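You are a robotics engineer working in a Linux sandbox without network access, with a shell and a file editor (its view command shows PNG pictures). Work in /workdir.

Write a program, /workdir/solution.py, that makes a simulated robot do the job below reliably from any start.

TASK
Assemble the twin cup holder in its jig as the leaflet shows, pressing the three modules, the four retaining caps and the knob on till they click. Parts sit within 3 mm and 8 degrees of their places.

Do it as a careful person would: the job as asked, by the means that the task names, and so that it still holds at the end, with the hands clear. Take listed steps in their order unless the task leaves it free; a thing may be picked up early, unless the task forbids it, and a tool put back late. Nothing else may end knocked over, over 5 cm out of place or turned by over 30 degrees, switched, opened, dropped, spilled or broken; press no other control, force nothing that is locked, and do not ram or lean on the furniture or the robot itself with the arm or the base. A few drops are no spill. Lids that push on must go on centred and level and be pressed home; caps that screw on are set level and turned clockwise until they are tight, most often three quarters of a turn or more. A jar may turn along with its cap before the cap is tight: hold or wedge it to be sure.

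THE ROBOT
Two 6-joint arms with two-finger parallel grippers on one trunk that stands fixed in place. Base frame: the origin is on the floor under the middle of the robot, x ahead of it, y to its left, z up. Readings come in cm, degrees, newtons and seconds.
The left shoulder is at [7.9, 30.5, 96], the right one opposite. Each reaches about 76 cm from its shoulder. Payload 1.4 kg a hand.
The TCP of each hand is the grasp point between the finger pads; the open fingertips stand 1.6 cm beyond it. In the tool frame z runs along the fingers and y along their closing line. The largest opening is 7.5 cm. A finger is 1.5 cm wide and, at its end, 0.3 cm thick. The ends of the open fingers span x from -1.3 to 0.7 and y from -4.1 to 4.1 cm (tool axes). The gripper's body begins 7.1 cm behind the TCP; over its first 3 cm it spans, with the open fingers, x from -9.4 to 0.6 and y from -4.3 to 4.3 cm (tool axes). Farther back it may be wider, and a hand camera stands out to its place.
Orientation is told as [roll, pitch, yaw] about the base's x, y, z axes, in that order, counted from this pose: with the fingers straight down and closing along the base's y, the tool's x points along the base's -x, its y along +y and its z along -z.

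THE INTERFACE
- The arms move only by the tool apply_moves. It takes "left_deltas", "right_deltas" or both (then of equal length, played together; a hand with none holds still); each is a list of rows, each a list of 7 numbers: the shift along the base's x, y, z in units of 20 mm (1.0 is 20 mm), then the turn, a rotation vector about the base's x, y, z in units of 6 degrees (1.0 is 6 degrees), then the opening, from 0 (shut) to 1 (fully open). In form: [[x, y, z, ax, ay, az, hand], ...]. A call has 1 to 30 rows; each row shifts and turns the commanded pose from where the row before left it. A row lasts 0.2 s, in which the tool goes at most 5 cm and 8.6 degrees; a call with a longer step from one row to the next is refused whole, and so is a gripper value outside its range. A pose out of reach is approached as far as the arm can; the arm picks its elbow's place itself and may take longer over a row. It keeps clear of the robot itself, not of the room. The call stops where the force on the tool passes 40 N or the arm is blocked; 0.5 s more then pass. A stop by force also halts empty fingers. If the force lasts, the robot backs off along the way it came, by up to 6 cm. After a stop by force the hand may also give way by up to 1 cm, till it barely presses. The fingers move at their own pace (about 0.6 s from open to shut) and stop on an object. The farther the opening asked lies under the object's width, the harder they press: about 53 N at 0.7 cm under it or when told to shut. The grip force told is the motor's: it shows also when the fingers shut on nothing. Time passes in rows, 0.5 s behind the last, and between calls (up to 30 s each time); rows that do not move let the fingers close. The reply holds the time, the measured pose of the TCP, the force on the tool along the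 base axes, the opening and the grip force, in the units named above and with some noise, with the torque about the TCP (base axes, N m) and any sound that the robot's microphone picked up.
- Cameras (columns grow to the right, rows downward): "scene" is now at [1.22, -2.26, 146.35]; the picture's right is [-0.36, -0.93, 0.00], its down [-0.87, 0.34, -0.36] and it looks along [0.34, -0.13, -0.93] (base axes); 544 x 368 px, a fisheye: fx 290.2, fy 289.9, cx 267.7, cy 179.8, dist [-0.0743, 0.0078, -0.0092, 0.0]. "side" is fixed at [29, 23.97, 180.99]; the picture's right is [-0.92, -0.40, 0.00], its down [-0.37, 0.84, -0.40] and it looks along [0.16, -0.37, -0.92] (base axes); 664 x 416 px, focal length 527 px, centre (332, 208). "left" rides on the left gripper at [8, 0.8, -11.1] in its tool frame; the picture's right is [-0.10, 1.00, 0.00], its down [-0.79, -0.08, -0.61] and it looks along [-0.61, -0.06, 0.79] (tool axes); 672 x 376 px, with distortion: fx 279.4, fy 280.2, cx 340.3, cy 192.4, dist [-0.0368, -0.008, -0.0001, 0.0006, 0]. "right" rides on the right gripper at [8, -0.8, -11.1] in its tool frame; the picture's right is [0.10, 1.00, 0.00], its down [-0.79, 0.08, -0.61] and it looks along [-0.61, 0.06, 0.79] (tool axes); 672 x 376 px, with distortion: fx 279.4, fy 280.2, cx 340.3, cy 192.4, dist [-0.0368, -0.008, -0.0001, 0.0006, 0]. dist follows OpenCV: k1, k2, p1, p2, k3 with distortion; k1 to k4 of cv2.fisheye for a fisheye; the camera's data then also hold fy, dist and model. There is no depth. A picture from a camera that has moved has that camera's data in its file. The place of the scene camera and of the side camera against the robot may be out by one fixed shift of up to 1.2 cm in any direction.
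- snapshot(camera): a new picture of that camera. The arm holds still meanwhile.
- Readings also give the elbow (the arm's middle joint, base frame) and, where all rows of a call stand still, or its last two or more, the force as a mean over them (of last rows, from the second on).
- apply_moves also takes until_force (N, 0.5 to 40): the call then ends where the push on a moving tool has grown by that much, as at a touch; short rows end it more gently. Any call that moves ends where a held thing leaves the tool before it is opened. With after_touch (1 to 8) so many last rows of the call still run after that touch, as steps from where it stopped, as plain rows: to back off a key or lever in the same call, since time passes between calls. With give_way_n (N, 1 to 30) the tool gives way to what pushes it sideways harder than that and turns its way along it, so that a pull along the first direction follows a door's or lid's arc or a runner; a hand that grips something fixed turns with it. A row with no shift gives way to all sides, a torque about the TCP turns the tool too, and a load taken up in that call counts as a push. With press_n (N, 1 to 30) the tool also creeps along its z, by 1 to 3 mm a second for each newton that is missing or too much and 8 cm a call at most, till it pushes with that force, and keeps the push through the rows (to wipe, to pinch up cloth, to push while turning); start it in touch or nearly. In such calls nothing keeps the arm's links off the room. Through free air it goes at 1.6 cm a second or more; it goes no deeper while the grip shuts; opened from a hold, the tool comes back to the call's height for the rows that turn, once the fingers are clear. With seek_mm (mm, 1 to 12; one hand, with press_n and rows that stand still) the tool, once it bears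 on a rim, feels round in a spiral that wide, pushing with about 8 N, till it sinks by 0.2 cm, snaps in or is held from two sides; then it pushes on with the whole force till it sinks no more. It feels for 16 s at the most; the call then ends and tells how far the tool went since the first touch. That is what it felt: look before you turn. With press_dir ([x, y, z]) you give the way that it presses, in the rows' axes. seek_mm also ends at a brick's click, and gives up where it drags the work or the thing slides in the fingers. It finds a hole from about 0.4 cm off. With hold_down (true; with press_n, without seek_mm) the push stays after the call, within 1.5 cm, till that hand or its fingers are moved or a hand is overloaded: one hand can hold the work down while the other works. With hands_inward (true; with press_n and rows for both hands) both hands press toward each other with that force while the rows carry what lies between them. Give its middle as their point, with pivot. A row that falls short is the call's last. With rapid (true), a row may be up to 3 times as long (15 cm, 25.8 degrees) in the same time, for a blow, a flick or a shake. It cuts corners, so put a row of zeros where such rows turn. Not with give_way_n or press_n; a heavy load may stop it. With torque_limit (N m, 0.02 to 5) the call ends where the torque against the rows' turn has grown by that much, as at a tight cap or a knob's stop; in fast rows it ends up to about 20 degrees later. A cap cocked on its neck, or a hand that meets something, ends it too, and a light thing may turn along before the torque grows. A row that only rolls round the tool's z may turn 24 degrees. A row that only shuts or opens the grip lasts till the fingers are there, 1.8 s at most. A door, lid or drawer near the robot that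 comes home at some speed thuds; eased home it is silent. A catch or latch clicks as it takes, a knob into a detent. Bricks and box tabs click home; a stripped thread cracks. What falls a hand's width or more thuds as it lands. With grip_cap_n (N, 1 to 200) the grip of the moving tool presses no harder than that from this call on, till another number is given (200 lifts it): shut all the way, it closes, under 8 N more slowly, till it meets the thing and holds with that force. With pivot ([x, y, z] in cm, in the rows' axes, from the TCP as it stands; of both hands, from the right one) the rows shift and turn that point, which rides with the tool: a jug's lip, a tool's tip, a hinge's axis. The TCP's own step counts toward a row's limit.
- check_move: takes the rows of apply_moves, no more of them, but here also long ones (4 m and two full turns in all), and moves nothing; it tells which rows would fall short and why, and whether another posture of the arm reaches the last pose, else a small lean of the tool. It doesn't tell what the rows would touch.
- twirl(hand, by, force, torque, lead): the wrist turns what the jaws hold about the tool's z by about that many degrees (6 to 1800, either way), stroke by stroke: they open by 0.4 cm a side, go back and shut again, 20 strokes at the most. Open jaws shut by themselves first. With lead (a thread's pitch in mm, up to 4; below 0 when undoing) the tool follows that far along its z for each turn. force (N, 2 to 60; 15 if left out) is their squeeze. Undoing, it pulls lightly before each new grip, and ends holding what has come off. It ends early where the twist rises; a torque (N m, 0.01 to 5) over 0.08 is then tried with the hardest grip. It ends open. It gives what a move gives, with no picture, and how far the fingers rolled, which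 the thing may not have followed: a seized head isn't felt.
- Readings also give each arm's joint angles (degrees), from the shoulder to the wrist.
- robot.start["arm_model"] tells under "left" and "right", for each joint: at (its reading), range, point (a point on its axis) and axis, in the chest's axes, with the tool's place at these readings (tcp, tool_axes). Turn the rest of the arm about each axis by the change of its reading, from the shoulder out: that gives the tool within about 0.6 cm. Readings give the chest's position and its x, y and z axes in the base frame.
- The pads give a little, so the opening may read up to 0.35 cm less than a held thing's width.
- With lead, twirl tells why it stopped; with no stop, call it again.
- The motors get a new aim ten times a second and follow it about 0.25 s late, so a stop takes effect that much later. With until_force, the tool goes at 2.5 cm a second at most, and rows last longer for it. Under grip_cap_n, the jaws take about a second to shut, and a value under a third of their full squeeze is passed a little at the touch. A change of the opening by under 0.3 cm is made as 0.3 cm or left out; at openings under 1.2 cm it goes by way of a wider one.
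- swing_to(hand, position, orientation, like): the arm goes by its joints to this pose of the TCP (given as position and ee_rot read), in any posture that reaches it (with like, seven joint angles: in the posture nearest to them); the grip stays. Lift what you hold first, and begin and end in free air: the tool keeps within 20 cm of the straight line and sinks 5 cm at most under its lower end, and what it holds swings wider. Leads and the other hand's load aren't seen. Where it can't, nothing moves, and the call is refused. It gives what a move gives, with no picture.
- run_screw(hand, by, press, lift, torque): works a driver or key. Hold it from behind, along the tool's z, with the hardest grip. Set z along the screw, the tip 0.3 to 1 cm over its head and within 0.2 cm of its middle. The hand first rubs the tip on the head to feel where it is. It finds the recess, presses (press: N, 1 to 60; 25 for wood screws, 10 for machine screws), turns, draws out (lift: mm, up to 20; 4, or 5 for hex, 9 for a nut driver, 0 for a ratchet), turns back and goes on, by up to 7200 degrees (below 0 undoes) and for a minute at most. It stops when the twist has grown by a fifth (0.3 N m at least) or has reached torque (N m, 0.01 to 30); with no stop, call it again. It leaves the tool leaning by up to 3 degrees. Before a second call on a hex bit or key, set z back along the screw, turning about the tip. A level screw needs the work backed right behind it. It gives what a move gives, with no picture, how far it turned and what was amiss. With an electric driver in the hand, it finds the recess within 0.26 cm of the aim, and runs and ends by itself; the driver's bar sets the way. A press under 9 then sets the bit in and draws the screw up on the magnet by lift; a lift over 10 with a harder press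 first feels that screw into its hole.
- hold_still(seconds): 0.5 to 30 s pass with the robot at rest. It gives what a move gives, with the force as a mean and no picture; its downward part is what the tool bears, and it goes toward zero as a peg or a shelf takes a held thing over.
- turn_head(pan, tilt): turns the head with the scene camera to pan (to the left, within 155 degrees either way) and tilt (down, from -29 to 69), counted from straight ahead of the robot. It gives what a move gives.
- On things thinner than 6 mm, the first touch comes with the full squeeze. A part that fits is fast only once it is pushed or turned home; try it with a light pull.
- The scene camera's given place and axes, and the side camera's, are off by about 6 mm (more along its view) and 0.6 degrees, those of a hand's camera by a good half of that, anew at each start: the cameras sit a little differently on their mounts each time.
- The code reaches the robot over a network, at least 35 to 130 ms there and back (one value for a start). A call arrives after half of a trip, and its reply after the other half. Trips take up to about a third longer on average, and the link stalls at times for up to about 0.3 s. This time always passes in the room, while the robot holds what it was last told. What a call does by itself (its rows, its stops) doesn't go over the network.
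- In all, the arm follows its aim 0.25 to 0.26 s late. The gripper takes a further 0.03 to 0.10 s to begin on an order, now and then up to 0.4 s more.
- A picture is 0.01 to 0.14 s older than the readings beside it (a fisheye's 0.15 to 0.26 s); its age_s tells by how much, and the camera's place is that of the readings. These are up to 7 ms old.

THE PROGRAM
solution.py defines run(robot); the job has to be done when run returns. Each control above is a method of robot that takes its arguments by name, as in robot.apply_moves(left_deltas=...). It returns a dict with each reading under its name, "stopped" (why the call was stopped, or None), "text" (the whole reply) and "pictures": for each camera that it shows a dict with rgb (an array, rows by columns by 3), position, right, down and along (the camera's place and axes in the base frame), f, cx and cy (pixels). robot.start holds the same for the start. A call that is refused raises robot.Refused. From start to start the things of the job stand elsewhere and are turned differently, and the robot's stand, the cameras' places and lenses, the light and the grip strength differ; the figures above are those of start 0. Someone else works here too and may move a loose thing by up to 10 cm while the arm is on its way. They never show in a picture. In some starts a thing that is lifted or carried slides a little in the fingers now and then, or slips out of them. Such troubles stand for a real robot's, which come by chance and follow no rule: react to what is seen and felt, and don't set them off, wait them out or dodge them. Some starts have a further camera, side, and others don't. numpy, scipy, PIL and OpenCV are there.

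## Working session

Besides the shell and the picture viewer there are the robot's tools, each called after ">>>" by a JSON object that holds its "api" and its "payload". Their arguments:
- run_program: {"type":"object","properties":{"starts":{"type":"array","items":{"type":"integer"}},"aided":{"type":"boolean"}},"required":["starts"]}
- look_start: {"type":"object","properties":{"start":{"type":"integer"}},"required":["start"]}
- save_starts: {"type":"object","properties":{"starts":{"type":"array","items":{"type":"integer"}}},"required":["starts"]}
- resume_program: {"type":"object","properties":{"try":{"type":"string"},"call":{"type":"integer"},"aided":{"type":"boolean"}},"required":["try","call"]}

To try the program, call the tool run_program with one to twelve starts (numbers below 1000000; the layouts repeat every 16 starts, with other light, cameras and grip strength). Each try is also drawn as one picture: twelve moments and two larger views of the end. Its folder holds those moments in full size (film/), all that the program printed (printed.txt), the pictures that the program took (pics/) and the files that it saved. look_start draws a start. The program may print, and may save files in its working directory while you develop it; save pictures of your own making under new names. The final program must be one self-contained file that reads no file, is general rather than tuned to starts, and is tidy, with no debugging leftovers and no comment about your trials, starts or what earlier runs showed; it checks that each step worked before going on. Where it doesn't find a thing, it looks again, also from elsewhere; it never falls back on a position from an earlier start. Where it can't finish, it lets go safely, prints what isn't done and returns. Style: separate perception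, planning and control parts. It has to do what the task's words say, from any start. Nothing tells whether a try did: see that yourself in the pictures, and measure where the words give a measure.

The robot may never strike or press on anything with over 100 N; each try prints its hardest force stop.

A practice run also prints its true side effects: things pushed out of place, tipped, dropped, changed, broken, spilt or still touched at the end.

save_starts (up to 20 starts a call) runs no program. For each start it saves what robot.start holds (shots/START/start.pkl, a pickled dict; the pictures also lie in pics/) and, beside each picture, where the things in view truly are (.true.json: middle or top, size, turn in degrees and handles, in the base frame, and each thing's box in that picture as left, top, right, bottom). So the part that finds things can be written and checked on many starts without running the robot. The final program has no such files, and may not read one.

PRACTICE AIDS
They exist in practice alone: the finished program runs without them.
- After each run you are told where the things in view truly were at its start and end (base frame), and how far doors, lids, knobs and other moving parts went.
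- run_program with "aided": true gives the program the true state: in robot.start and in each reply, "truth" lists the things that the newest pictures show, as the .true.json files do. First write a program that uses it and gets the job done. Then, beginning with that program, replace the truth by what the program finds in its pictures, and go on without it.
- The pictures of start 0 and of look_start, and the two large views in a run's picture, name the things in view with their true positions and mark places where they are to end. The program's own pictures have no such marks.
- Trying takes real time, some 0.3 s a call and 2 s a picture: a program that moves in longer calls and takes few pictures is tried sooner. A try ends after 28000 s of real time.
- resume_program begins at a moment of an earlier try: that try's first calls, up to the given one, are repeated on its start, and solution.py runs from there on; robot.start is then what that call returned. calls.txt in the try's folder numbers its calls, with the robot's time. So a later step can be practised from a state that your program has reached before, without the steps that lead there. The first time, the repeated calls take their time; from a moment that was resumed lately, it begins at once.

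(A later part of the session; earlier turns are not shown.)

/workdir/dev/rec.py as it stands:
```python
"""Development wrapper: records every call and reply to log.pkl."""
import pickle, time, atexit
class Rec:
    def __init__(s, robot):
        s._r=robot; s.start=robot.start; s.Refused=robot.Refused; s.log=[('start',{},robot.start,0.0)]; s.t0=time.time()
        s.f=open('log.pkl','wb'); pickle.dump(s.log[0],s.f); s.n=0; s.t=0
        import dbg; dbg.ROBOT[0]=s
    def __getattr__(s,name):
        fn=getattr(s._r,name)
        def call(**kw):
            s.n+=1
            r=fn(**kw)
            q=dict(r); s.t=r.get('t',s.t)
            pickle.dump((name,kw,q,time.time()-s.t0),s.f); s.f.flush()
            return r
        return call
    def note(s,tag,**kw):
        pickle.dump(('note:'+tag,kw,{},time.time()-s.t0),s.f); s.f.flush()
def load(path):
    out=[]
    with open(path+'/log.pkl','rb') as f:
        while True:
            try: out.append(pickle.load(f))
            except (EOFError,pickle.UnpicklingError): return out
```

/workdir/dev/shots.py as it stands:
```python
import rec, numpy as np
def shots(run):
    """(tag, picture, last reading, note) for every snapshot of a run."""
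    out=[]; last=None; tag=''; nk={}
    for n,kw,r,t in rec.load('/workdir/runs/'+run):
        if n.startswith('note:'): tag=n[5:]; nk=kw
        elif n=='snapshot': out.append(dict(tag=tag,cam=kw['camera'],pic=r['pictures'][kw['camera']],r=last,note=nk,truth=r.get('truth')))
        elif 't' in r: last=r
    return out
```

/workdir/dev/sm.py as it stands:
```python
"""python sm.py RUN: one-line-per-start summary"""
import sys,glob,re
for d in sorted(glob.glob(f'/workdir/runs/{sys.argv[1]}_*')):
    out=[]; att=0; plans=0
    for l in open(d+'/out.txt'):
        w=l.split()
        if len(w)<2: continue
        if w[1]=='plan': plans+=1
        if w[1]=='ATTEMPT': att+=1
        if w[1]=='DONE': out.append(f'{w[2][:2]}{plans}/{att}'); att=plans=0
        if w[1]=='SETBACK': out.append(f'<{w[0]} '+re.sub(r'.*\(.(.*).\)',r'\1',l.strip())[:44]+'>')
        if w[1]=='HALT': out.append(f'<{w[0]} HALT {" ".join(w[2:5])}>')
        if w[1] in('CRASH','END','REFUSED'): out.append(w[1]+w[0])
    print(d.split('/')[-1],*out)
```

View /tmp/a.png

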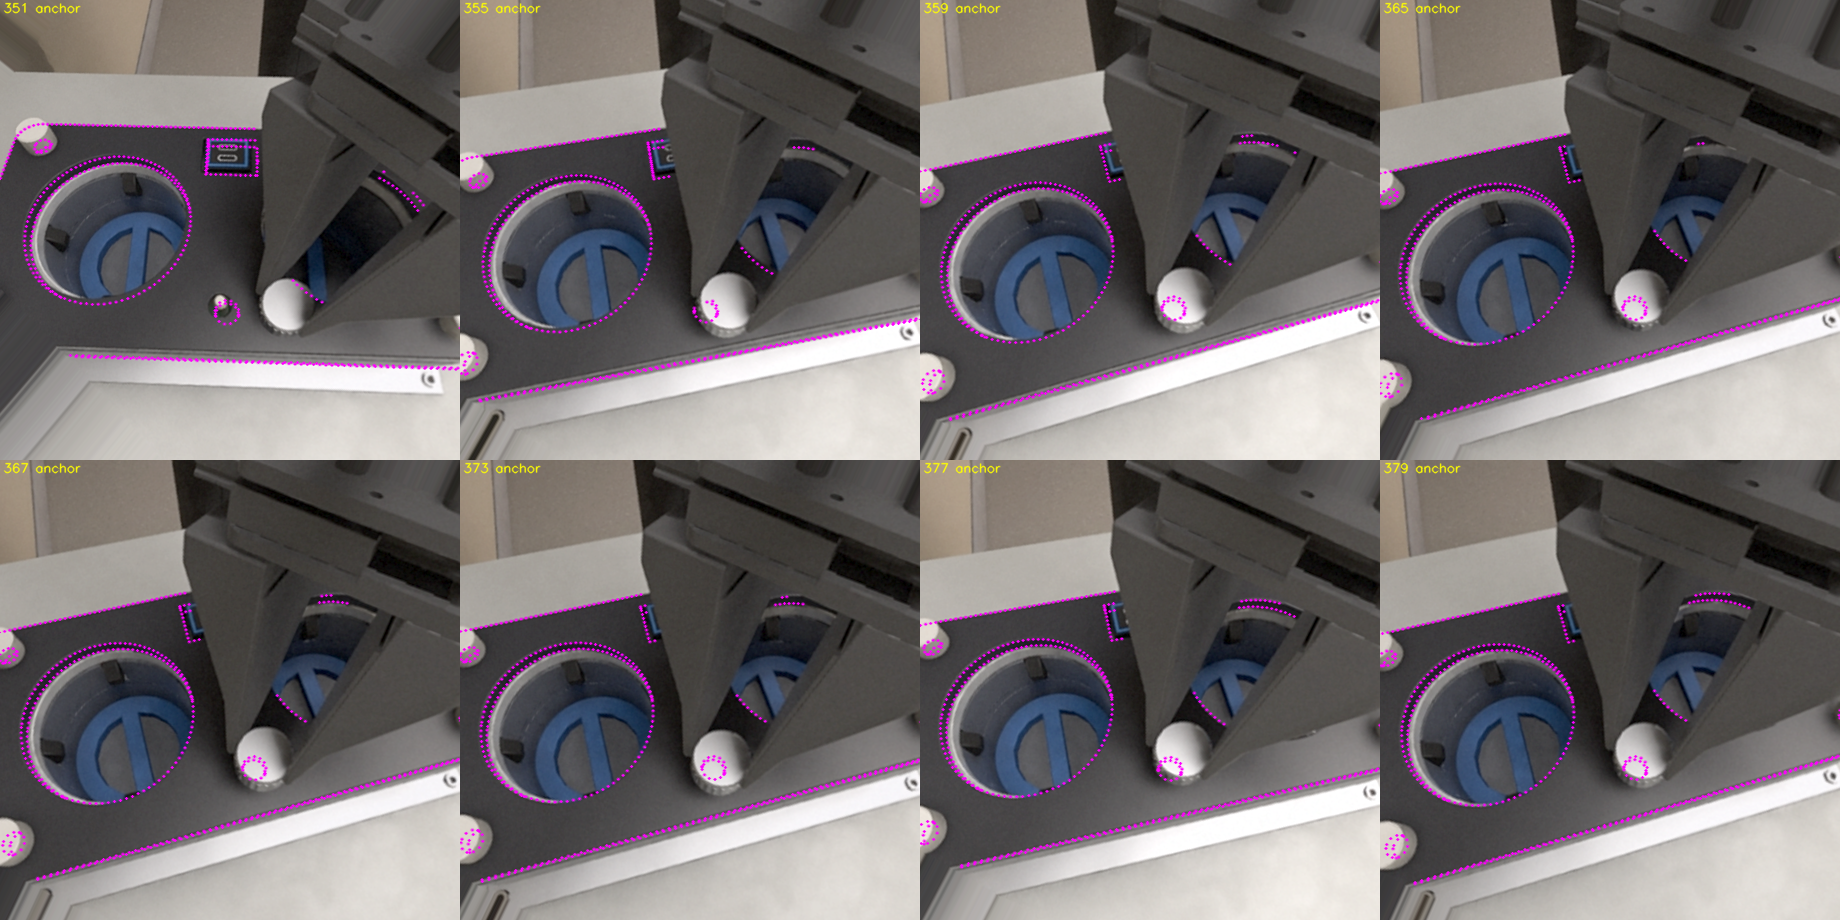

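```bash
cd /workdir/dev; cat src/40_edges* src/20_shapes*; grep -n "def cover" -A12 src/55*;  grep -n "def bezel_shape" -A28 src/30*; grep -n "def cap_shape" -A12 src/30*
```

```text
# ======================================================================================
# Perception: pictures and edge fitting
# ======================================================================================

class Picture:
    """One camera picture with its lens model and the camera's pose in the base frame."""

    def __init__(self, data, where=None):
        self.rgb = np.ascontiguousarray(data["rgb"])
        self.size = np.array(self.rgb.shape[1::-1])
        self.focal = np.array([data["f"], data.get("fy", data["f"])])
        self.middle = np.array([data["cx"], data["cy"]])
        self.lens, self.dist = data.get("model"), data.get("dist")
        told = pose(np.array([data["right"], data["down"], data["along"]]).T, data["position"])
        self.pose = told if where is None else where
        self.tone = self.rgb.astype(np.float32)
        self.covered = np.zeros(self.rgb.shape[:2], np.uint8)

    def _distort(self, flat):
        x, y = flat[..., 0], flat[..., 1]
        r2 = x * x + y * y
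        if self.lens == "fisheye":
            r = np.sqrt(r2) + 1e-9
            t = np.arctan(r)
            return flat * (t * (1 + sum(k * t ** (2 * i + 2) for i, k in enumerate(self.dist))) / r)[..., None]
        if self.lens == "radial":
            k1, k2, p1, p2, k3 = self.dist
            q = np.minimum(r2, 3.5)
            scale = 1 + q * (k1 + q * (k2 + q * k3))
            return np.stack([x * scale + 2 * p1 * x * y + p2 * (r2 + 2 * x * x),
                             y * scale + p1 * (r2 + 2 * y * y) + 2 * p2 * x * y], -1)
        return flat

    def project(self, points):
        local = (points - self.pose[:3, 3]) @ self.pose[:3, :3]
        return self._distort(local[..., :2] / np.maximum(local[..., 2:], 1e-2)) * self.focal + self.middle

    def rays(self, pixels):
        """Directions in the base frame along which the pixels look."""
        wanted = (np.asarray(pixels, float) - self.middle) / self.focal
        flat = wanted.copy()
        for _ in range(30):
            flat += wanted - self._distort(flat)
        return unit(np.concatenate([flat, np.ones_like(flat[..., :1])], -1) @ self.pose[:3, :3].T)

    def at_height(self, pixels, height):
        rays, eye = self.rays(pixels), self.pose[:3, 3]
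        return eye + rays * (height - eye[2]) / np.minimum(rays[..., 2:], -1e-3)

    def shows(self, pixels, border=3):
        """Which pixels lie in the picture and off the robot's own hand."""
        inside = ((pixels > border) & (pixels < self.size - 1 - border)).all(-1)
        index = np.clip(pixels + 0.5, 0, self.size - 1).astype(int)
        return inside & (self.covered[index[..., 1], index[..., 0]] == 0)

    def sample(self, image, pixels, method=cv2.INTER_LINEAR):
        grid = pixels.astype(np.float32).reshape(len(pixels), -1, 2)
        values = cv2.remap(image, grid[..., 0], grid[..., 1], method, borderMode=cv2.BORDER_REPLICATE)
        return values.reshape(pixels.shape[:-1] + image.shape[2:])

    def normals(self, points, tangents):
        """Pixels of edge points, and the unit normals of the edges in the picture."""
        pixels = self.project(points)
        along = unit(self.project(points + 0.01 * tangents) - pixels)
        return pixels, along[..., ::-1] * (1, -1)

    def slopes(self, points, normals):
        """Pixels that each point moves along its normal for each cm along the base axes."""
        pixels = self.project(points)
        return np.stack([((self.project(points + 0.01 * axis) - pixels) * normals).sum(1) / 0.01
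                         for axis in np.eye(3)], 1)

    def cover_hand(self, tool, opening):
        """Marks the pixels that the camera's own gripper hides."""
        body = np.array(list(itertools.product((0.8, -9.0), (-4.5, 4.5), (-6.7, -10.0))))
        for corners in (*on_both_fingers(FINGER_POINT, opening), *on_both_fingers(FINGER_ROOT, opening), body):
            outline = cv2.convexHull(np.int32(np.clip(self.project(carry(tool, corners)), -2000, 2000)))
            cv2.fillConvexPoly(self.covered, outline, 1)
        self.covered = cv2.dilate(self.covered, np.ones((5, 5), np.uint8))

    def shadow_of(self, bodies):
        """The pixels that the (shape, pose) pairs fill, holes and all, as far as they stand on or over the table."""
        filled = np.zeros_like(self.covered)
        for shape, where in bodies:
            for prism in shape.prisms:
                corners = carry(where, prism.vertices())
                ahead = corners[(corners - self.pose[:3, 3]) @ self.pose[:3, 2] > 1]
                if len(ahead) and corners[:, 2].max() > TABLE_Z + 0.1:
                    cv2.fillConvexPoly(filled, cv2.convexHull(np.int32(np.clip(self.project(ahead), -2000, 2000))), 1)
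        return filled > 0

    def edge_strength(self, pixels, normals, reach):
        """Offsets along the normals, how fast tone and colour change there, and the brightness there."""
        offsets = np.arange(-reach - 1, reach + 1.01, 0.5)
        line = pixels[:, None] + offsets[:, None] * normals[:, None]
        along = (normals[:, ::-1] * (1, -1))[:, None]
        profile = sum(self.sample(self.tone, line + k * along, cv2.INTER_CUBIC) for k in (-1, 0, 1)) / 3
        slope = (profile[:, 4:] - profile[:, :-4]) / 2
        grey = slope.mean(2)
        change = np.sqrt(grey ** 2 + 2 * ((slope - grey[..., None]) ** 2).mean(2))
        return offsets[2:-2], change, profile[:, 2:-2].mean(2) + 70

    def find_edges(self, pixels, normals, reach):
        """For each point the offset of the likeliest edge along its normal, and that edge's strength.

        An edge counts by how much it stands out of the shading beside it, so that soft shadows count little.
        """
        offsets, change, level = self.edge_strength(pixels, normals, reach + 2)
        shading = cv2.erode(change, np.ones((1, 11), np.uint8))
        offsets, change, level, shading = offsets[4:-4], change[:, 4:-4], level[:, 4:-4], shading[:, 4:-4]
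        peaks = np.zeros_like(change)
        inner = change[:, 1:-1]
        peaks[:, 1:-1] = ((change - shading) / level)[:, 1:-1] * ((inner > change[:, :-2]) & (inner >= change[:, 2:]))
        best = (np.sqrt(peaks) * np.exp(-(offsets / reach) ** 2)).argmax(1).clip(1, len(offsets) - 2)
        row = np.arange(len(pixels))
        before, peak, after = (change[row, best + k] for k in (-1, 0, 1))
        fine = 0.25 * (before - after) / np.minimum(before - 2 * peak + after, -1e-9)
        return offsets[best] + np.clip(fine, -0.5, 0.5), peaks[row, best]


@dataclass
class Fit:
    pose: np.ndarray
    support: float = 0.0        # share of the edges in view that the picture bears out
    count: int = 0              # edge points in view
    information: np.ndarray = None

    def merit(self, count):
        """Its support, marked down if far fewer edges than that count are in view."""
        return self.support * min(1.0, self.count / (0.7 * count + 1))


EDGE_FLOOR = 0.0145


def edges_in_view(picture, shape, where, others=()):
    """Indices of the shape's edge points that neither it nor the other (shape, pose) pairs hide."""
    eye = picture.pose[:3, 3]
    index = shape.seen_edges(carry(inverse(where), eye))
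    index = index[picture.shows(picture.project(carry(where, shape.points[index])))]
    for other, there in others:
        into = inverse(there)
        index = index[~other.hides(carry(into @ where, shape.points[index]), carry(into, eye))]
    return index


def spread(shifts, turns, axes=None):
    """Information matrix of a pose known to these deviations, along the given axes."""
    root = np.diag(1 / np.r_[np.broadcast_to(shifts, 3), np.broadcast_to(turns, 3)])
    if axes is not None:
        root = root @ np.kron(np.eye(2), axes.T)
    return root.T @ root


def spread_in_view(shifts, turns, depth, eye, focus, origin, axes=None):
    """Like spread, but about a focus rather than the pose's origin, and with a deviation in depth from an eye."""
    along_ray, about_focus = np.r_[unit(focus - eye), 0, 0, 0] / depth, lever(focus - origin)
    return about_focus.T @ (spread(shifts, turns, axes) + np.outer(along_ray, along_ray)) @ about_focus


def robust_step(slopes, offsets, trust, reach, prior, strayed):
    """The step that best explains the offsets that agree with each other, and its information matrix."""
    step = np.zeros(6)
    for width in (1.0, 0.5, 0.3, 0.2, 0.2):
        weights = trust / (1 + ((offsets - slopes @ step) / (width * reach)) ** 2)
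        information = slopes.T @ (slopes * weights[:, None])
        step = np.linalg.solve(information + prior, slopes.T @ (weights * offsets) - prior @ strayed)
    return step, information


def fit_edges(picture, shape, start, prior, others=(), reaches=(6, 4, 3, 2, 2), expected=None):
    """Pose at which the shape's edges best match the picture; prior holds it to the expected pose."""
    expected = start if expected is None else expected
    now, index = start, ()
    for count, reach in enumerate(reaches):
        if count in (0, 2):
            index = edges_in_view(picture, shape, now, others)
        if len(index) < 8:
            return Fit(start)
        points, tangents = shape.edges_at(now, index)
        pixels, normals = picture.normals(points, tangents)
        offsets, strength = picture.find_edges(pixels, normals, reach)
        by_point = picture.slopes(points, normals)
        slopes = np.c_[by_point, np.cross(points - now[:3, 3], by_point) * DEG]
        trust = np.clip(strength / EDGE_FLOOR - 0.6, 0, 2) / 2 / (0.5 + 0.1 * reach) ** 2
        step, information = robust_step(slopes, offsets, trust, reach, prior, gap(now, expected))
        now = nudge(now, step)
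    borne_out = (np.abs(offsets - slopes @ step) < 0.7) & (strength > EDGE_FLOOR)
    return Fit(now, borne_out.mean(), len(index), information)


# ======================================================================================
# Models: shapes
# ======================================================================================

def rectangle(x0, x1, y0, y1):
    return np.array([(x0, y0), (x1, y0), (x1, y1), (x0, y1)], float)


def arc(radius, start, end, centre=(0, 0), step=7.5):
    angles = np.linspace(start, end, int(np.ceil(abs(end - start) / step)) + 1) * DEG
    return np.c_[np.cos(angles), np.sin(angles)] * radius + centre


def circle(radius, centre=(0, 0), step=7.5):
    return arc(radius, 0, 360, centre, step)[:-1]


def rounded(half_x, half_y, radius):
    corners = [(1, 1), (-1, 1), (-1, -1), (1, -1)]
    return np.vstack([arc(radius, 90 * k, 90 * k + 90, (u * (half_x - radius), v * (half_y - radius)), 15)
                      for k, (u, v) in enumerate(corners)])


class Prism:
    """An outline with holes (all counter-clockwise), drawn out along z from low to high.

    Its lower rim may be bevelled. The frame places it in the shape that it belongs to.
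    """

    def __init__(self, outline, low, high, colour, holes=(), frame=None, bevel=0.0, spacing=0.2):
        self.loops = [np.asarray(outline, float)] + [np.asarray(h, float)[::-1] for h in holes]
        self.low, self.high, self.colour, self.bevel, self.spacing = low, high, colour, bevel, spacing
        self.frame = np.eye(4) if frame is None else frame
        self.corner = self.loops[0].min(0) - 1.0
        size = self.loops[0].max(0) + 1.0 - self.corner
        self.cell = max(size.max() / 900, 0.015)
        solid = np.zeros((size[::-1] / self.cell).astype(int) + 1, np.uint8)
        cv2.fillPoly(solid, [np.int32((loop - self.corner) / self.cell * 16) for loop in self.loops], 1, shift=4)
        outside, inside = (cv2.distanceTransform(m, cv2.DIST_L2, 5) for m in (1 - solid, solid))
        self.field = (outside - inside + solid) * self.cell

    def _flat_distance(self, places):
        cells = (places - self.corner) / self.cell
        inner = np.clip(cells, 0, np.array(self.field.shape[::-1]) - 1)
        index = (inner + 0.5).astype(int)
        return self.field[index[..., 1], index[..., 0]] + norm(cells - inner, axis=-1) * self.cell

    def distance(self, points):
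        """Signed distance of points (in the shape's frame) from the prism."""
        local = (points - self.frame[:3, 3]) @ self.frame[:3, :3]
        flat, below = self._flat_distance(local[..., :2]), self.low - local[..., 2]
        found = np.maximum(flat, np.maximum(below, local[..., 2] - self.high))
        return np.maximum(found, (flat + below + self.bevel) * 0.707) if self.bevel else found

    def _rim(self):
        """Points along the outline and the holes, with the direction and the outward normal there."""
        for loop in self.loops:
            sides = np.roll(loop, -1, 0) - loop
            ends = np.cumsum(norm(sides, axis=1))
            places = np.arange(self.spacing / 2, ends[-1], self.spacing)
            for place, k in zip(places, np.searchsorted(ends, places)):
                along = unit(np.r_[sides[k], 0])
                yield np.r_[loop[k] + sides[k], 0] - along * (ends[k] - place), along, np.cross(along, Z_AXIS)

    def _heights(self):
        low = self.low + self.bevel
        count = max(1, round((self.high - low) / self.spacing))
        return low + (np.arange(count) + 0.5) / count * (self.high - low)

    def _placed(self, rows, vectors):
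        rows = np.array(rows, float)
        rows[:, :3 * vectors] = (rows[:, :3 * vectors].reshape(-1, 3) @ self.frame[:3, :3].T).reshape(len(rows), -1)
        rows[:, :3] += self.frame[:3, 3]
        return rows

    def edges(self):
        """Rows of point, tangent, the normals of the two faces that meet there, and 1 if the edge is round."""
        rows = []
        for point, along, out in self._rim():
            under = unit(out - Z_AXIS) if self.bevel else -Z_AXIS
            rows.append(np.r_[point + self.high * Z_AXIS, along, out, Z_AXIS, 0])
            rows.append(np.r_[point + (self.low + self.bevel) * Z_AXIS, along, out, under, 0])
            if self.bevel:
                rows.append(np.r_[point + self.low * Z_AXIS - self.bevel * out, along, under, -Z_AXIS, 0])
        for loop in self.loops:
            outs = np.cross(unit(np.c_[np.roll(loop, -1, 0) - loop, np.zeros(len(loop))]), Z_AXIS)
            for k, point in enumerate(loop):
                smooth = outs[k] @ outs[k - 1] > 0.8
                rows += [np.r_[point, z, Z_AXIS, outs[k], outs[k - 1], smooth] for z in self._heights()]
        return self._placed(rows, 4)

    def skin(self):
        """Rows of point and normal, spread over the faces."""
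        rows = [np.r_[point + z * Z_AXIS, out] for point, _, out in self._rim() for z in self._heights()]
        low, high = self.loops[0].min(0), self.loops[0].max(0)
        lines = [np.linspace(a, b, 2 * max(1, round((b - a) / self.spacing)) + 1)[1::2] for a, b in zip(low, high)]
        grid = np.stack(np.meshgrid(*lines), -1).reshape(-1, 2)
        rows += [[*place, z, 0, 0, up] for place in grid[self._flat_distance(grid) < -0.05]
                 for z, up in ((self.high, 1), (self.low, -1))]
        return self._placed(rows, 2)

    def vertices(self):
        return carry(self.frame, np.vstack([np.c_[self.loops[0], np.full(len(self.loops[0]), z)]
                                            for z in (self.low, self.high)]))


class Shape:
    """A rigid body made of prisms, with the edges and the coloured skin that a camera can see of it."""

    def __init__(self, *prisms):
        self.prisms = prisms
        self.vertices = np.vstack([p.vertices() for p in prisms])
        self.centre = (self.vertices.min(0) + self.vertices.max(0)) / 2
        self.radius = norm(self.vertices - self.centre, axis=1).max()
        skins = [p.skin() for p in prisms]
        rows, colours = np.vstack(skins), np.repeat([p.colour for p in prisms], [len(s) for s in skins])
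        outer = self.distance(rows[:, :3] + 0.04 * rows[:, 3:]) > 0.02
        self.skin, self.skin_normals, self.colours = rows[outer, :3], rows[outer, 3:], colours[outer]
        self._sample()

    def _sample(self):
        rows = np.vstack([p.edges() for p in self.prisms])
        # Edges that lie within the body or in a flat part of its skin don't show.
        first, second = rows[:, 6:9], rows[:, 9:12]
        probes = [rows[:, :3] + 0.06 * unit(v) for v in (first + second, first - second, second - first)]
        buried = np.array([self.distance(p) < 0 for p in probes])
        sharp = (first * second).sum(1) < 0.5
        rows = rows[~buried[0] & ((buried[1] == buried[2]) | ~sharp)]
        self.points, self.tangents = rows[:, :3], rows[:, 3:6]
        self.normals, self.round = rows[:, 6:12].reshape(-1, 2, 3), rows[:, 12] > 0

    def distance(self, points):
        return np.min([p.distance(points) for p in self.prisms], axis=0)

    def edges_at(self, where, index):
        """Some of its edge points and their tangents, with the body at a pose."""
        return carry(where, self.points[index]), self.tangents[index] @ where[:3, :3].T

    def hides(self, points, eye):
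        """Which of the points the body hides from the eye (all in the shape's frame)."""
        rays = unit(eye - points)
        middle = ((self.centre - points) * rays).sum(1)
        chord = self.radius ** 2 - (norm(self.centre - points, axis=1) ** 2 - middle ** 2)
        near = np.flatnonzero((chord > 0) & (middle > -self.radius))
        hidden = np.zeros(len(points), bool)
        travelled = np.maximum(middle[near] - np.sqrt(chord[near]), 0.08)
        end = middle[near] + np.sqrt(chord[near])
        for _ in range(40):
            if not len(near):
                break
            free = self.distance(points[near] + rays[near] * travelled[:, None])
            hidden[near] = free < -0.02
            travelled = travelled + np.maximum(free, 0.06)
            going = ~hidden[near] & (travelled < end)
            near, travelled, end = near[going], travelled[going], end[going]
        return hidden

    def seen_edges(self, eye):
        """Indices of the edge points that show from the eye."""
        facing = (self.normals * unit(eye - self.points)[:, None]).sum(2) > 0
        index = np.flatnonzero(np.where(self.round, facing[:, 0] != facing[:, 1], facing.any(1)))
        return index[~self.hides(self.points[index], eye)]


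class Stencil(Shape):
    """A body that is matched in pictures by the upper rims of its first prism alone."""

    def _sample(self):
        rows = self.prisms[0].edges()
        rows = rows[rows[:, 11] > 0.9]
        self.points, self.tangents = rows[:, :3], rows[:, 3:6]

    def seen_edges(self, eye):
        return np.arange(len(self.points))


43:    def cover(self, without=None):
44-        """The bezel, once it is fitted."""
45-        fitted = (p for p in self.parts if p.place is not None and p is not without)
46-        return next((p for p in fitted if p.kind.name == "bezel"), None)
47-
48-    def top_level(self):
49-        return self.cover().pose[2, 3] + self.cover().kind.height if self.cover() else HOUSING_TOP
50-
51-    def shelves(self):
52-        """The middle and the reach of each level face of the housing on which a dropped part may lie."""
53-        wells = [(carry(self.housing, (x, 0, height - WELL_DEPTH)), WELL_RADIUS)
54-                 for x in (-WELL_X, WELL_X) for height in (0, KINDS["mat"].height)]
55-        return wells + [(np.r_[self.housing[:2, 3], self.top_level() + height], 12.0) for height in (0, 0.8)]
81:def bezel_shape():
82-    holes = [circle(3.85, (x, 0)) for x in (-WELL_X, WELL_X)] + [circle(0.42, place) for place in POSTS]
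83-    holes += [circle(0.5, (0, 4)), rectangle(-1.32, 1.32, -5.12, -2.88)]
84-    return Shape(Prism(rounded(11.6, 5.9, 1.2), 0, 0.8, "dark", holes, bevel=0.24, spacing=0.25))
85-
86-
87-def cap_shape():
88-    return Shape(Prism(circle(0.79), 0, 1.2, "plain", bevel=0.1, spacing=0.15))
89-
90-
91-def knob_shape():
92-    return Shape(Prism(circle(1.01), 0, 1.5, "plain", bevel=0.1, spacing=0.15))
93-
94-
95-@dataclass
96-class Grip:
97-    """A way to pinch a part: the closing direction, the width, the point between the pads, and its drawback.
98-
99-    Flat parts are pinched as low as the table allows, whatever the height of that point.
100-    """
101-    axis: np.ndarray
102-    width: float
103-    point: tuple
104-    cost: float = 0.0
105-
106-
107-@dataclass(eq=False)
108-class Kind:
109-    """A kind of part: its shape, its places in the housing, how it can lie and where it can be gripped."""
87:def cap_shape():
88-    return Shape(Prism(circle(0.79), 0, 1.2, "plain", bevel=0.1, spacing=0.15))
89-
90-
91-def knob_shape():
92-    return Shape(Prism(circle(1.01), 0, 1.5, "plain", bevel=0.1, spacing=0.15))
93-
94-
95-@dataclass
96-class Grip:
97-    """A way to pinch a part: the closing direction, the width, the point between the pads, and its drawback.
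98-
99-    Flat parts are pinched as low as the table allows, whatever the height of that point.
```

```bash
cd /workdir/dev; for r in 026 027 028 030; do python sm.py $r 2>&1 | sed -E 's/<[^>]*>//g' | grep -oE "^[0-9_a-z]+|be[0-9/]+|ca[0-9/]+|kn[0-9/]+" | tr '\n' ' ' | sed 's/ 0/\n0/g'; echo; done; cat dv.py | head -60; nproc; grep -n "def aligned" -A22 src/47*
```

```text
026_start102
026_start118
026_start134
026_start150
026_start166
026_start182
026_start80
026_start81
026_start85
026_start86 
027_start101 be2/1 ca1/1 ca1/1 ca1/2 ca1/1 kn1/2
027_start198 be3/1 ca1/1 ca1/1 ca1/2 ca1/1 kn1/2
027_start214 be2/1 ca1/1 ca1/2 ca1/1 ca1/2 kn1/1
027_start88 be2/1 ca1/1 ca1/1 ca1/1 ca1/1 kn1/4
027_start89 be1/3 ca1/1 ca1/1 ca2/1 ca1/1 kn1/3
027_start92 be6/14 ca1/1 ca1/2 ca1/1 ca1/3 kn2/8
027_start95 be2/1 ca1/1 ca1/1 ca5/3 ca6/1 kn1/1
027_start97
027_start98 be5/1 ca1/1 ca1/1 ca2/7 ca2/1 kn2/8
027_start99 be4/1 ca1/1 ca1/1 ca1/1 ca1/1 kn2/2 
028_start100 be2/1 ca1/1 ca1/1 ca1/1 ca1/5 kn1/1
028_start103 be3/1 ca1/1 ca1/1 ca1/1 ca1/1 kn1/1
028_start106 be1/1 ca1/1 ca1/1 ca1/1 ca2/1 kn2/8
028_start107 be3/1 ca1/1 ca1/1 ca1/1 ca1/1 kn1/2
028_start108 be3/1 ca1/1 ca1/1 ca1/1 ca1/2 kn1/2
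028_start109 be3/8 ca1/1 ca1/1 ca1/1 ca1/2 kn1/1
028_start110 be2/1 ca1/1 ca1/1 ca1/1 ca1/1 kn1/1
028_start111 be3/1 ca2/1 ca1/1 ca1/1 ca1/1 kn1/1
028_start112 be1/2 ca1/2 ca1/1 ca1/1 ca3/2 kn1/2
028_start113 be2/1 ca1/1 ca1/1 ca1/1 ca1/1 kn2/1 
030_start307 be3/1 ca1/1 ca1/2 ca1/1 ca1/1 kn2/1
030_start314 be1/3 ca1/1 ca1/2 ca1/1 ca2/1 kn1/2
030_start315 be3/1 ca1/1 ca1/1 ca1/1 ca3/1 kn1/1
030_start316 be1/1 ca1/1 ca1/1 ca1/2 ca1/2 kn1/1
030_start317 be1/1 ca1/1 ca1/2 ca1/1 ca1/1 kn1/1
030_start318 be2/1 ca1/1 ca1/2 ca1/1 ca1/1 kn1/1
030_start319 be2/1 ca1/2 ca1/1 ca1/3 ca1/1 kn2/9
030_start323 be4/2 ca1/1 ca1/1 ca1/1 ca1/1 kn3/8
030_start330 be4/1 ca1/1 ca1/1 ca1/1 ca2/1 kn2/7
030_start335 be4/2 ca1/1 ca1/1 ca2/7 ca1/1 kn2/11 
"""Development helpers."""
import sys; sys.path.insert(0,'/workdir/dev')
from lib import *
from shots import shots
import rec, pickle, time
np.set_printoptions(precision=2,suppress=True,linewidth=170)
def gam(im,g=0.6): return (255*(im/255.)**g).astype('u1')
def save(im,f='/tmp/a.png'): cv2.imwrite(f,np.ascontiguousarray(im[...,::-1]))
def told(r,h): return pose(Rotation.from_euler('xyz',r[h+'_ee_rot'],degrees=True).as_matrix()@FINGERS_DOWN,r[h+'_position'])
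def tiles(ims,cols):
    ims=list(ims)
    while len(ims)%cols: ims.append(ims[0]*0)
    return np.vstack([np.hstack(ims[i:i+cols]) for i in range(0,len(ims),cols)])
def crop(pic,centre,half,size=300,marks=(),text='',g=.7):
    """zoomed crop round a 3-D point; marks: list of (points3d, colour)"""
    c=pic.project(np.array(centre,float)); w=half*280/norm(centre-pic.pose[:3,3]); k=size/(2*w)
    M=np.array([[k,0,size/2-k*c[0]],[0,k,size/2-k*c[1]]]); im=cv2.warpAffine(gam(pic.rgb,g),M,(size,size),flags=cv2.INTER_CUBIC)
    for P,col in marks:
        if len(P):
            for u in pic.project(P)@M[:,:2].T+M[:,2]:
                if np.abs(u).max()<5000: cv2.circle(im,(int(u[0]*8),int(u[1]*8)),8,col,-1,cv2.LINE_AA,3)
    for i,t in enumerate(text.split('\n')): cv2.putText(im,t,(3,12+13*i),0,.42,(255,255,0),1,cv2.LINE_AA)
    return im
def marks(pic,shape,where,col=(255,0,255),others=()): return (carry(where,shape.points[edges_in_view(pic,shape,where,others)]),col)
def upright(pic,centre,half,size=300,marks=(),text='',g=.7,up=(0,0,1),gain=1.):
    """virtual pinhole view aimed at a 3-D point, with 'up' upward"""
    centre=np.array(centre,float); e=pic.pose[:3,3]; z=unit(centre-e); x=unit(np.cross(z,up)); y=np.cross(z,x); d=norm(centre-e)
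    u=(np.arange(size)-size/2+.5)/size*2*half; P=centre+u[None,:,None]*x+u[:,None,None]*y
    im=gam(np.clip(pic.sample(pic.rgb,pic.project(P),cv2.INTER_CUBIC)*gain,0,255),g)
    for Q,col in marks:
        if len(Q):
            v=np.asarray(Q)-e; v=np.c_[v@x,v@y]/(v@z)[:,None]*d/half*size/2+size/2-.5
            for w in v:
                if np.abs(w).max()<5000: cv2.circle(im,(int(w[0]*8),int(w[1]*8)),7,col,-1,cv2.LINE_AA,3)
    for i,t in enumerate(text.split('\n')): cv2.putText(im,t,(3,12+13*i),0,.42,(255,255,0),1,cv2.LINE_AA)
    return im
def escore(pic,shape,where,others=(),cap=.08,mean=False):
    i=edges_in_view(pic,shape,where,others)
    if len(i)<2: return 0.
    px,n=pic.normals(carry(where,shape.points[i]),shape.tangents[i]@where[:3,:3].T)
    o,s,l=pic.edge_strength(px,n,1); v=np.sqrt(np.minimum(s[:,len(o)//2]/l.mean(1),3*cap)/cap)
    return v.mean() if mean else v.sum()
def scan(make,P,views,keys,span,n=9,rounds=2,refit=None,mean=True):
    P=dict(P)
    for r in range(rounds):
        for k in keys:
            sp=(span[k] if isinstance(span,dict) else span)/(1+r); xs=P[k]+np.linspace(-sp,sp,n); sc=[]
            for x in xs:
                sh=make({**P,k:x}); sc.append(sum(escore(p,sh,w,mean=mean) for p,w in views))
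            sc=np.array(sc); j=int(np.clip(sc.argmax(),1,n-2)); c=np.polyfit(xs[j-1:j+2]-xs[j],sc[j-1:j+2],2)
            P[k]=float(xs[j]+np.clip(-c[1]/2/min(c[0],-1e-9),-sp/4,sp/4))
        if refit: views=refit(make(P),views)
        print({k:round(v,3) for k,v in P.items()},flush=True)
    return P,views
MASK=np.zeros((376,672),'u1')
cv2.fillPoly(MASK,[np.array([[120,305],[160,245],[262,148],[276,150],[264,300],[345,296],[345,335],[405,335],[408,165],[422,162],[545,300],[480,376],[130,376]])],1)
def load_views(run):
    """pictures of a data run with their readings; housing pose"""
    L=rec.load('/workdir/runs/'+run); H=[kw['H'] for n,kw,r,t in L if n=='note:H'][0]; start=L[0][2]
    return [s for s in shots(run)],H,start
2
165:    def aligned(self, kind, where, reach):
166-        """How well a part's edges meet those in the picture when it is shifted within reach, and its best pose."""
167-        picture, shape = self.picture, kind.shape
168-        index, middle = shape.seen_edges(carry(inverse(where), self.eye)), carry(where, shape.centre)
169-        pixels, normals = picture.normals(*shape.edges_at(where, index))
170-        offsets = np.stack(np.meshgrid(*[np.arange(-reach, reach + 0.01, 0.1)] * 2, [0.0]), -1).reshape(-1, 3)
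171-        moved = pixels + (picture.project(middle + offsets) - picture.project(middle))[:, None]
172-        scores = self._edge_match(moved, normals, self.edges)
173-        return scores.max(), shift(*offsets[scores.argmax()]) @ where
174-
175-    def scattered(self, shape, where, frame, doubt, prior):
176-        """The best fit among many poses that stray from one by about doubt (shifts and turns, in a frame)."""
177-        picture, hiders, random = self.picture, self._in_the_way(shape, where), np.random.default_rng(0)
178-        index = edges_in_view(picture, shape, where, hiders)
179-        if len(index) < 8:
180-            return Fit(where)
181-        points, tangents = shape.edges_at(where, index[::len(index) // 160 + 1])
182-        normals, edges = picture.normals(points, tangents)[1], [cv2.GaussianBlur(e, (0, 0), 1.5) for e in self.edges]
183-
184-        def moves(strays):
185-            return frame @ pose(turn(strays[:, 3:] * doubt[3:]), strays[:, :3] * doubt[:3]) @ inverse(frame)
186-
187-        def ranked(strays):
```

```bash
cd /workdir/runs; for s in 027_start92 027_start98 028_start106 030_start330; do echo "=== $s"; awk '/DONE cap/{n++} n>=4' $s/out.txt | grep -vE "trim|held #|stir|hover" | cut -c1-110 | sed -n 3,42p; done
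```

```text
=== 027_start92
2411 plan knob right  lean 15 15 cost 2.98 place 0 .00 pad [.00 .00 .85]
2420   locate knob #452  .82 1.00 .30 [.01 .17 -.33 .87 .13 -.00]
2424  at [-.42 .16 -.10 .35 1.23 .07]
2425  grip 1.96 2.10
2427   slipped .69 .29
2435   anchor #454 .62 551 [.17 .04 .09 .16 1.74 -.13]
2435   slipped .55 .40
2437   anchor #456 .55 480 [.18 -.05 .02 .03 2.12 .00]
2445   anchor #458 .51 469 [.07 .01 -.12 .00 2.41 .01]
2445   resting -.02 -.96
2450   anchor #460 .51 456 [.06 -.03 .08 .51 1.42 .06]
2461  touch [-.12 .14 -.25]
2470  sunk [.00 .18 -.24]
2471   anchor #462 .49 439 [-.08 -.03 -.17 -.13 1.25 -.14]
2471  seen [.06 .26 -.19]
2471 ATTEMPT knob 0 level False
2473   anchor #464 .52 463 [-.05 -.12 -.15 -.13 2.01 .20]
2482  touch [.08 -.33 -.23]
2491   anchor #466 .48 448 [-.05 .09 -.05 .81 1.32 -.03]
2491  seen [.20 -.24 -.18]
2491 ATTEMPT knob 1 level False
2493   anchor #468 .53 470 [.01 -.13 -.11 -.40 1.97 .05]
2502  touch [-.07 .11 -.18]
2511   anchor #470 .48 432 [-.05 .12 -.08 .32 1.26 .03]
2511  seen [.17 .19 -.12]
2511 ATTEMPT knob 2 level False
2513   anchor #472 .51 471 [-.02 -.19 -.14 -.27 1.65 .09]
2520   anchor #474 .51 478 [-.01 -.05 -.27 -.10 2.81 -.02]
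2520   resting .02 -.96
2526   anchor #476 .53 458 [.01 -.05 -.03 -.14 1.56 .14]
2533  touch [-.11 -.04 -.16]
2542   anchor #478 .48 445 [-.09 .10 -.02 .67 1.33 .01]
2542  seen [.02 .05 -.16]
2542 ATTEMPT knob 3 level False
2544   anchor #480 .54 468 [.00 -.20 -.16 .01 2.05 -.07]
2555  touch [-.22 .12 -.16]
2564   anchor #482 .52 438 [-.09 .07 -.18 -.39 1.52 .07]
2564  seen [-.01 .24 -.09]
2564 ATTEMPT knob 4 level False
2565   anchor #484 .53 479 [.02 -.15 -.10 -.18 1.58 .10]
=== 027_start98
1768 plan knob right  lean 25 25 cost 5.94 place 0 .00 pad [.00 .00 .85]
1774   locate knob #359  .75 1.00 .30 [-.09 -.14 .13 .13 -.17 .00]
1778  at [.18 -.11 .36 -.20 -.40 -.20]
1779  grip 1.98 2.10
1785   anchor #361 .56 477 [-.30 -.25 .39 -1.17 .24 -1.79]
1787   anchor #363 .45 513 [.08 .04 -.10 .26 .34 -.10]
1787   anchor #365 .66 519 [.17 .21 -.18 .32 -.41 .64]
1796  touch [.12 .01 .15]
1804   anchor #367 .58 563 [.10 -.14 .05 .01 .03 -.29]
1804  seen [-.06 -.03 .17]
1804 ATTEMPT knob 0 level False
1806   anchor #369 .59 550 [-.09 .10 .01 .04 -.08 .12]
1813  touch [.22 .10 .06]
1821   anchor #371 .57 561 [.04 -.04 -.01 .04 .08 -.11]
1821  seen [.08 .10 .19]
1821 ATTEMPT knob 1 level False
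1823   anchor #373 .61 544 [-.05 .07 -.02 .16 .25 .55]
1830  touch [-.01 -.18 .10]
1838   anchor #375 .58 538 [.05 -.07 -.02 -.28 -.32 -.47]
1838  seen [-.17 -.17 .19]
1838 ATTEMPT knob 2 level False
1840   anchor #377 .59 575 [-.01 .08 .09 .25 .19 .48]
1840   anchor #379 .58 559 [-.03 .05 -.01 -.12 -.23 -.28]
1845  touch [.22 .20 .04]
1853   anchor #381 .55 546 [.15 -.29 -.06 -.10 -.05 -.45]
1853  seen [.02 .17 .18]
1853 ATTEMPT knob 3 level False
1855   anchor #383 .58 552 [-.11 .20 .07 .07 -.03 .19]
1860  touch [.07 -.06 .02]
1869   anchor #385 .64 515 [.04 -.13 -.06 .02 .35 .32]
1869  seen [-.13 -.08 .20]
1869 ATTEMPT knob 4 level False
1871   anchor #387 .60 559 [.07 .02 .09 .07 -.16 -.06]
1876  touch [.14 -.06 -.02]
1885   anchor #389 .62 502 [-.09 .10 -.09 -.12 -.17 -.25]
1885  seen [.18 .15 .19]
1885 ATTEMPT knob 5 level False
1894  set [-.26 -.30 -.02 -.07 .70 -.25]
1897 SETBACK Setback("a knob won't go into its place")
1906   locate knob #391  .68 1.00 .00 [.06 .01 .08 .18 .29 -.00]
=== 028_start106
1309 plan knob right  lean 15 15 cost 2.71 place 0 .00 pad [.00 .00 .85]
1316   anchor #277 .65 162 [.06 -.03 -.04 -.06 .03 -.01]
1316   locate knob #278 A .62 1.00 .30 [-.01 -.16 .13 -.13 .12 .00]
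1320  at [.13 -.01 .06 .02 -.26 .08]
1321  grip 1.99 2.10
1323   slipped .68 .32
1331   anchor #280 .64 414 [-.10 .04 .01 .05 .06 .08]
1331   slipped .34 .54
1334   anchor #282 .56 531 [.07 -.03 .07 .14 -.04 .13]
1334   anchor #284 .57 525 [.00 -.01 -.00 .06 -.01 .06]
1343  touch [.11 -.57 -.29]
1348  sunk [.04 -.58 -.36]
1349   anchor #286 .67 511 [-.09 -.09 -.18 -.07 .04 -.12]
1349  seen [.02 -.52 -.17]
1349 ATTEMPT knob 0 level False
1351   anchor #288 .56 537 [.05 -.06 .12 -.01 .08 -.01]
1360  touch [.05 -.39 -.23]
1369   anchor #290 .59 537 [-.04 .13 -.04 .05 -.08 .12]
1369  seen [.12 -.35 -.16]
1369 ATTEMPT knob 1 level False
1371   anchor #292 .55 539 [.02 .03 .07 .01 .05 .09]
1380  touch [.06 -.51 -.27]
1385  sunk [.04 -.49 -.31]
1386   anchor #294 .67 490 [-.01 -.02 -.12 .01 .01 .00]
1386  seen [.02 -.51 -.18]
1386 ATTEMPT knob 2 level False
1388   anchor #296 .58 535 [.06 -.07 .10 -.02 .04 -.01]
1388   anchor #298 .57 535 [-.00 -.00 -.00 .02 .02 .02]
1398  touch [.09 -.57 -.28]
1403  sunk [.15 -.52 -.36]
1403   anchor #300 .65 504 [.01 -.03 -.06 -.05 -.04 -.08]
1403  seen [.11 -.56 -.23]
1403 ATTEMPT knob 3 level False
1405   anchor #302 .57 536 [.02 .02 .07 .11 .08 -.01]
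1414  touch [.02 -.52 -.15]
1423   anchor #304 .58 522 [-.03 -.03 -.03 -.06 -.07 .01]
1423  seen [.06 -.51 -.15]
1423 ATTEMPT knob 4 level False
1425   anchor #306 .57 526 [.07 -.03 .02 .03 .00 .01]
1434  touch [.17 -.47 -.20]
=== 030_start330
1485 plan knob right  lean 15 15 cost 2.72 place 0 .00 pad [.00 .00 .85]
1492   anchor #292 .56 163 [-.02 -.07 -.08 -.02 .01 -.01]
1492   locate knob #293 A .67 1.00 .30 [-.06 -.50 .62 .20 .23 .00]
1497  at [.03 .05 .08 -.11 -.23 .08]
1498  grip 2.01 2.10
1500   slipped .62 .68
1508   anchor #295 .67 429 [-.08 .03 .01 .09 .08 .12]
1508   slipped .34 .56
1510   anchor #297 .67 526 [.00 -.04 -.01 .02 -.03 .08]
1510   anchor #299 .66 525 [.00 -.00 .00 .03 -.04 .01]
1523  touch [.09 .12 .61]
1532   anchor #301 .64 523 [.04 -.11 .04 .09 .04 -.09]
1532  seen [.00 .11 .75]
1532 ATTEMPT knob 0 level False
1533   anchor #303 .70 539 [-.00 .07 .01 .05 -.02 .04]
1545  touch [.13 -.01 .50]
1554   anchor #305 .69 526 [.03 -.05 -.03 -.06 -.03 -.01]
1554  seen [.01 -.01 .76]
1554 ATTEMPT knob 1 level False
1555   anchor #307 .67 542 [-.02 .06 .07 -.00 -.02 .07]
1567  touch [-.16 .19 .46]
1576   anchor #309 .71 486 [-.01 .07 -.11 -.00 .05 .13]
1576  seen [-.19 .24 .76]
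1576 ATTEMPT knob 2 level False
1577   anchor #311 .65 537 [-.01 .02 .07 -.01 -.00 .07]
1577   anchor #313 .68 536 [.01 .01 .00 .02 .01 .03]
1589  touch [.23 -.00 .51]
1598   anchor #315 .67 506 [.01 -.07 -.08 .03 .04 -.06]
1598  seen [.14 .01 .76]
1598 ATTEMPT knob 3 level False
1600   anchor #317 .67 536 [.03 .08 .11 .10 -.02 .04]
1611  touch [.06 .22 .41]
1620   anchor #319 .66 489 [-.02 -.13 -.12 -.08 .07 .01]
1620  seen [-.16 .26 .77]
1620 ATTEMPT knob 4 level False
1622   anchor #321 .68 540 [.03 .08 .11 .05 -.07 .05]
1633  touch [-.04 .05 .43]
1642   anchor #323 .69 487 [-.03 .01 -.12 -.02 .06 -.06]
1642  seen [-.10 .13 .76]
1642 ATTEMPT knob 5 level False
```

```bash
cd /workdir/dev; grep -E "held #(279|281|283) " ../runs/028_start106/out.txt; grep -E "held #(294|296|298) " ../runs/030_start330/out.txt; python vf.py 028_start106:279,281,283,287+030_start330:294,296,298,302 2.5 1 400
```

```text
1323   held #279 .68 40 [.02 -.00 .01 -.00 -.03 .00]
1331   held #281 .54 46 [-.95 .02 -.64 .00 -.00 -.00]
1334   held #283 .24 45 [-.00 .00 -.00 .00 -.00 -.00]
1500   held #294 .62 37 [-.03 .00 -.03 .01 -.04 -.00]
1508   held #296 .56 45 [-.96 .02 -.64 .00 -.02 -.00]
1510   held #298 .48 44 [.00 .01 .00 .00 .00 -.00]
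```

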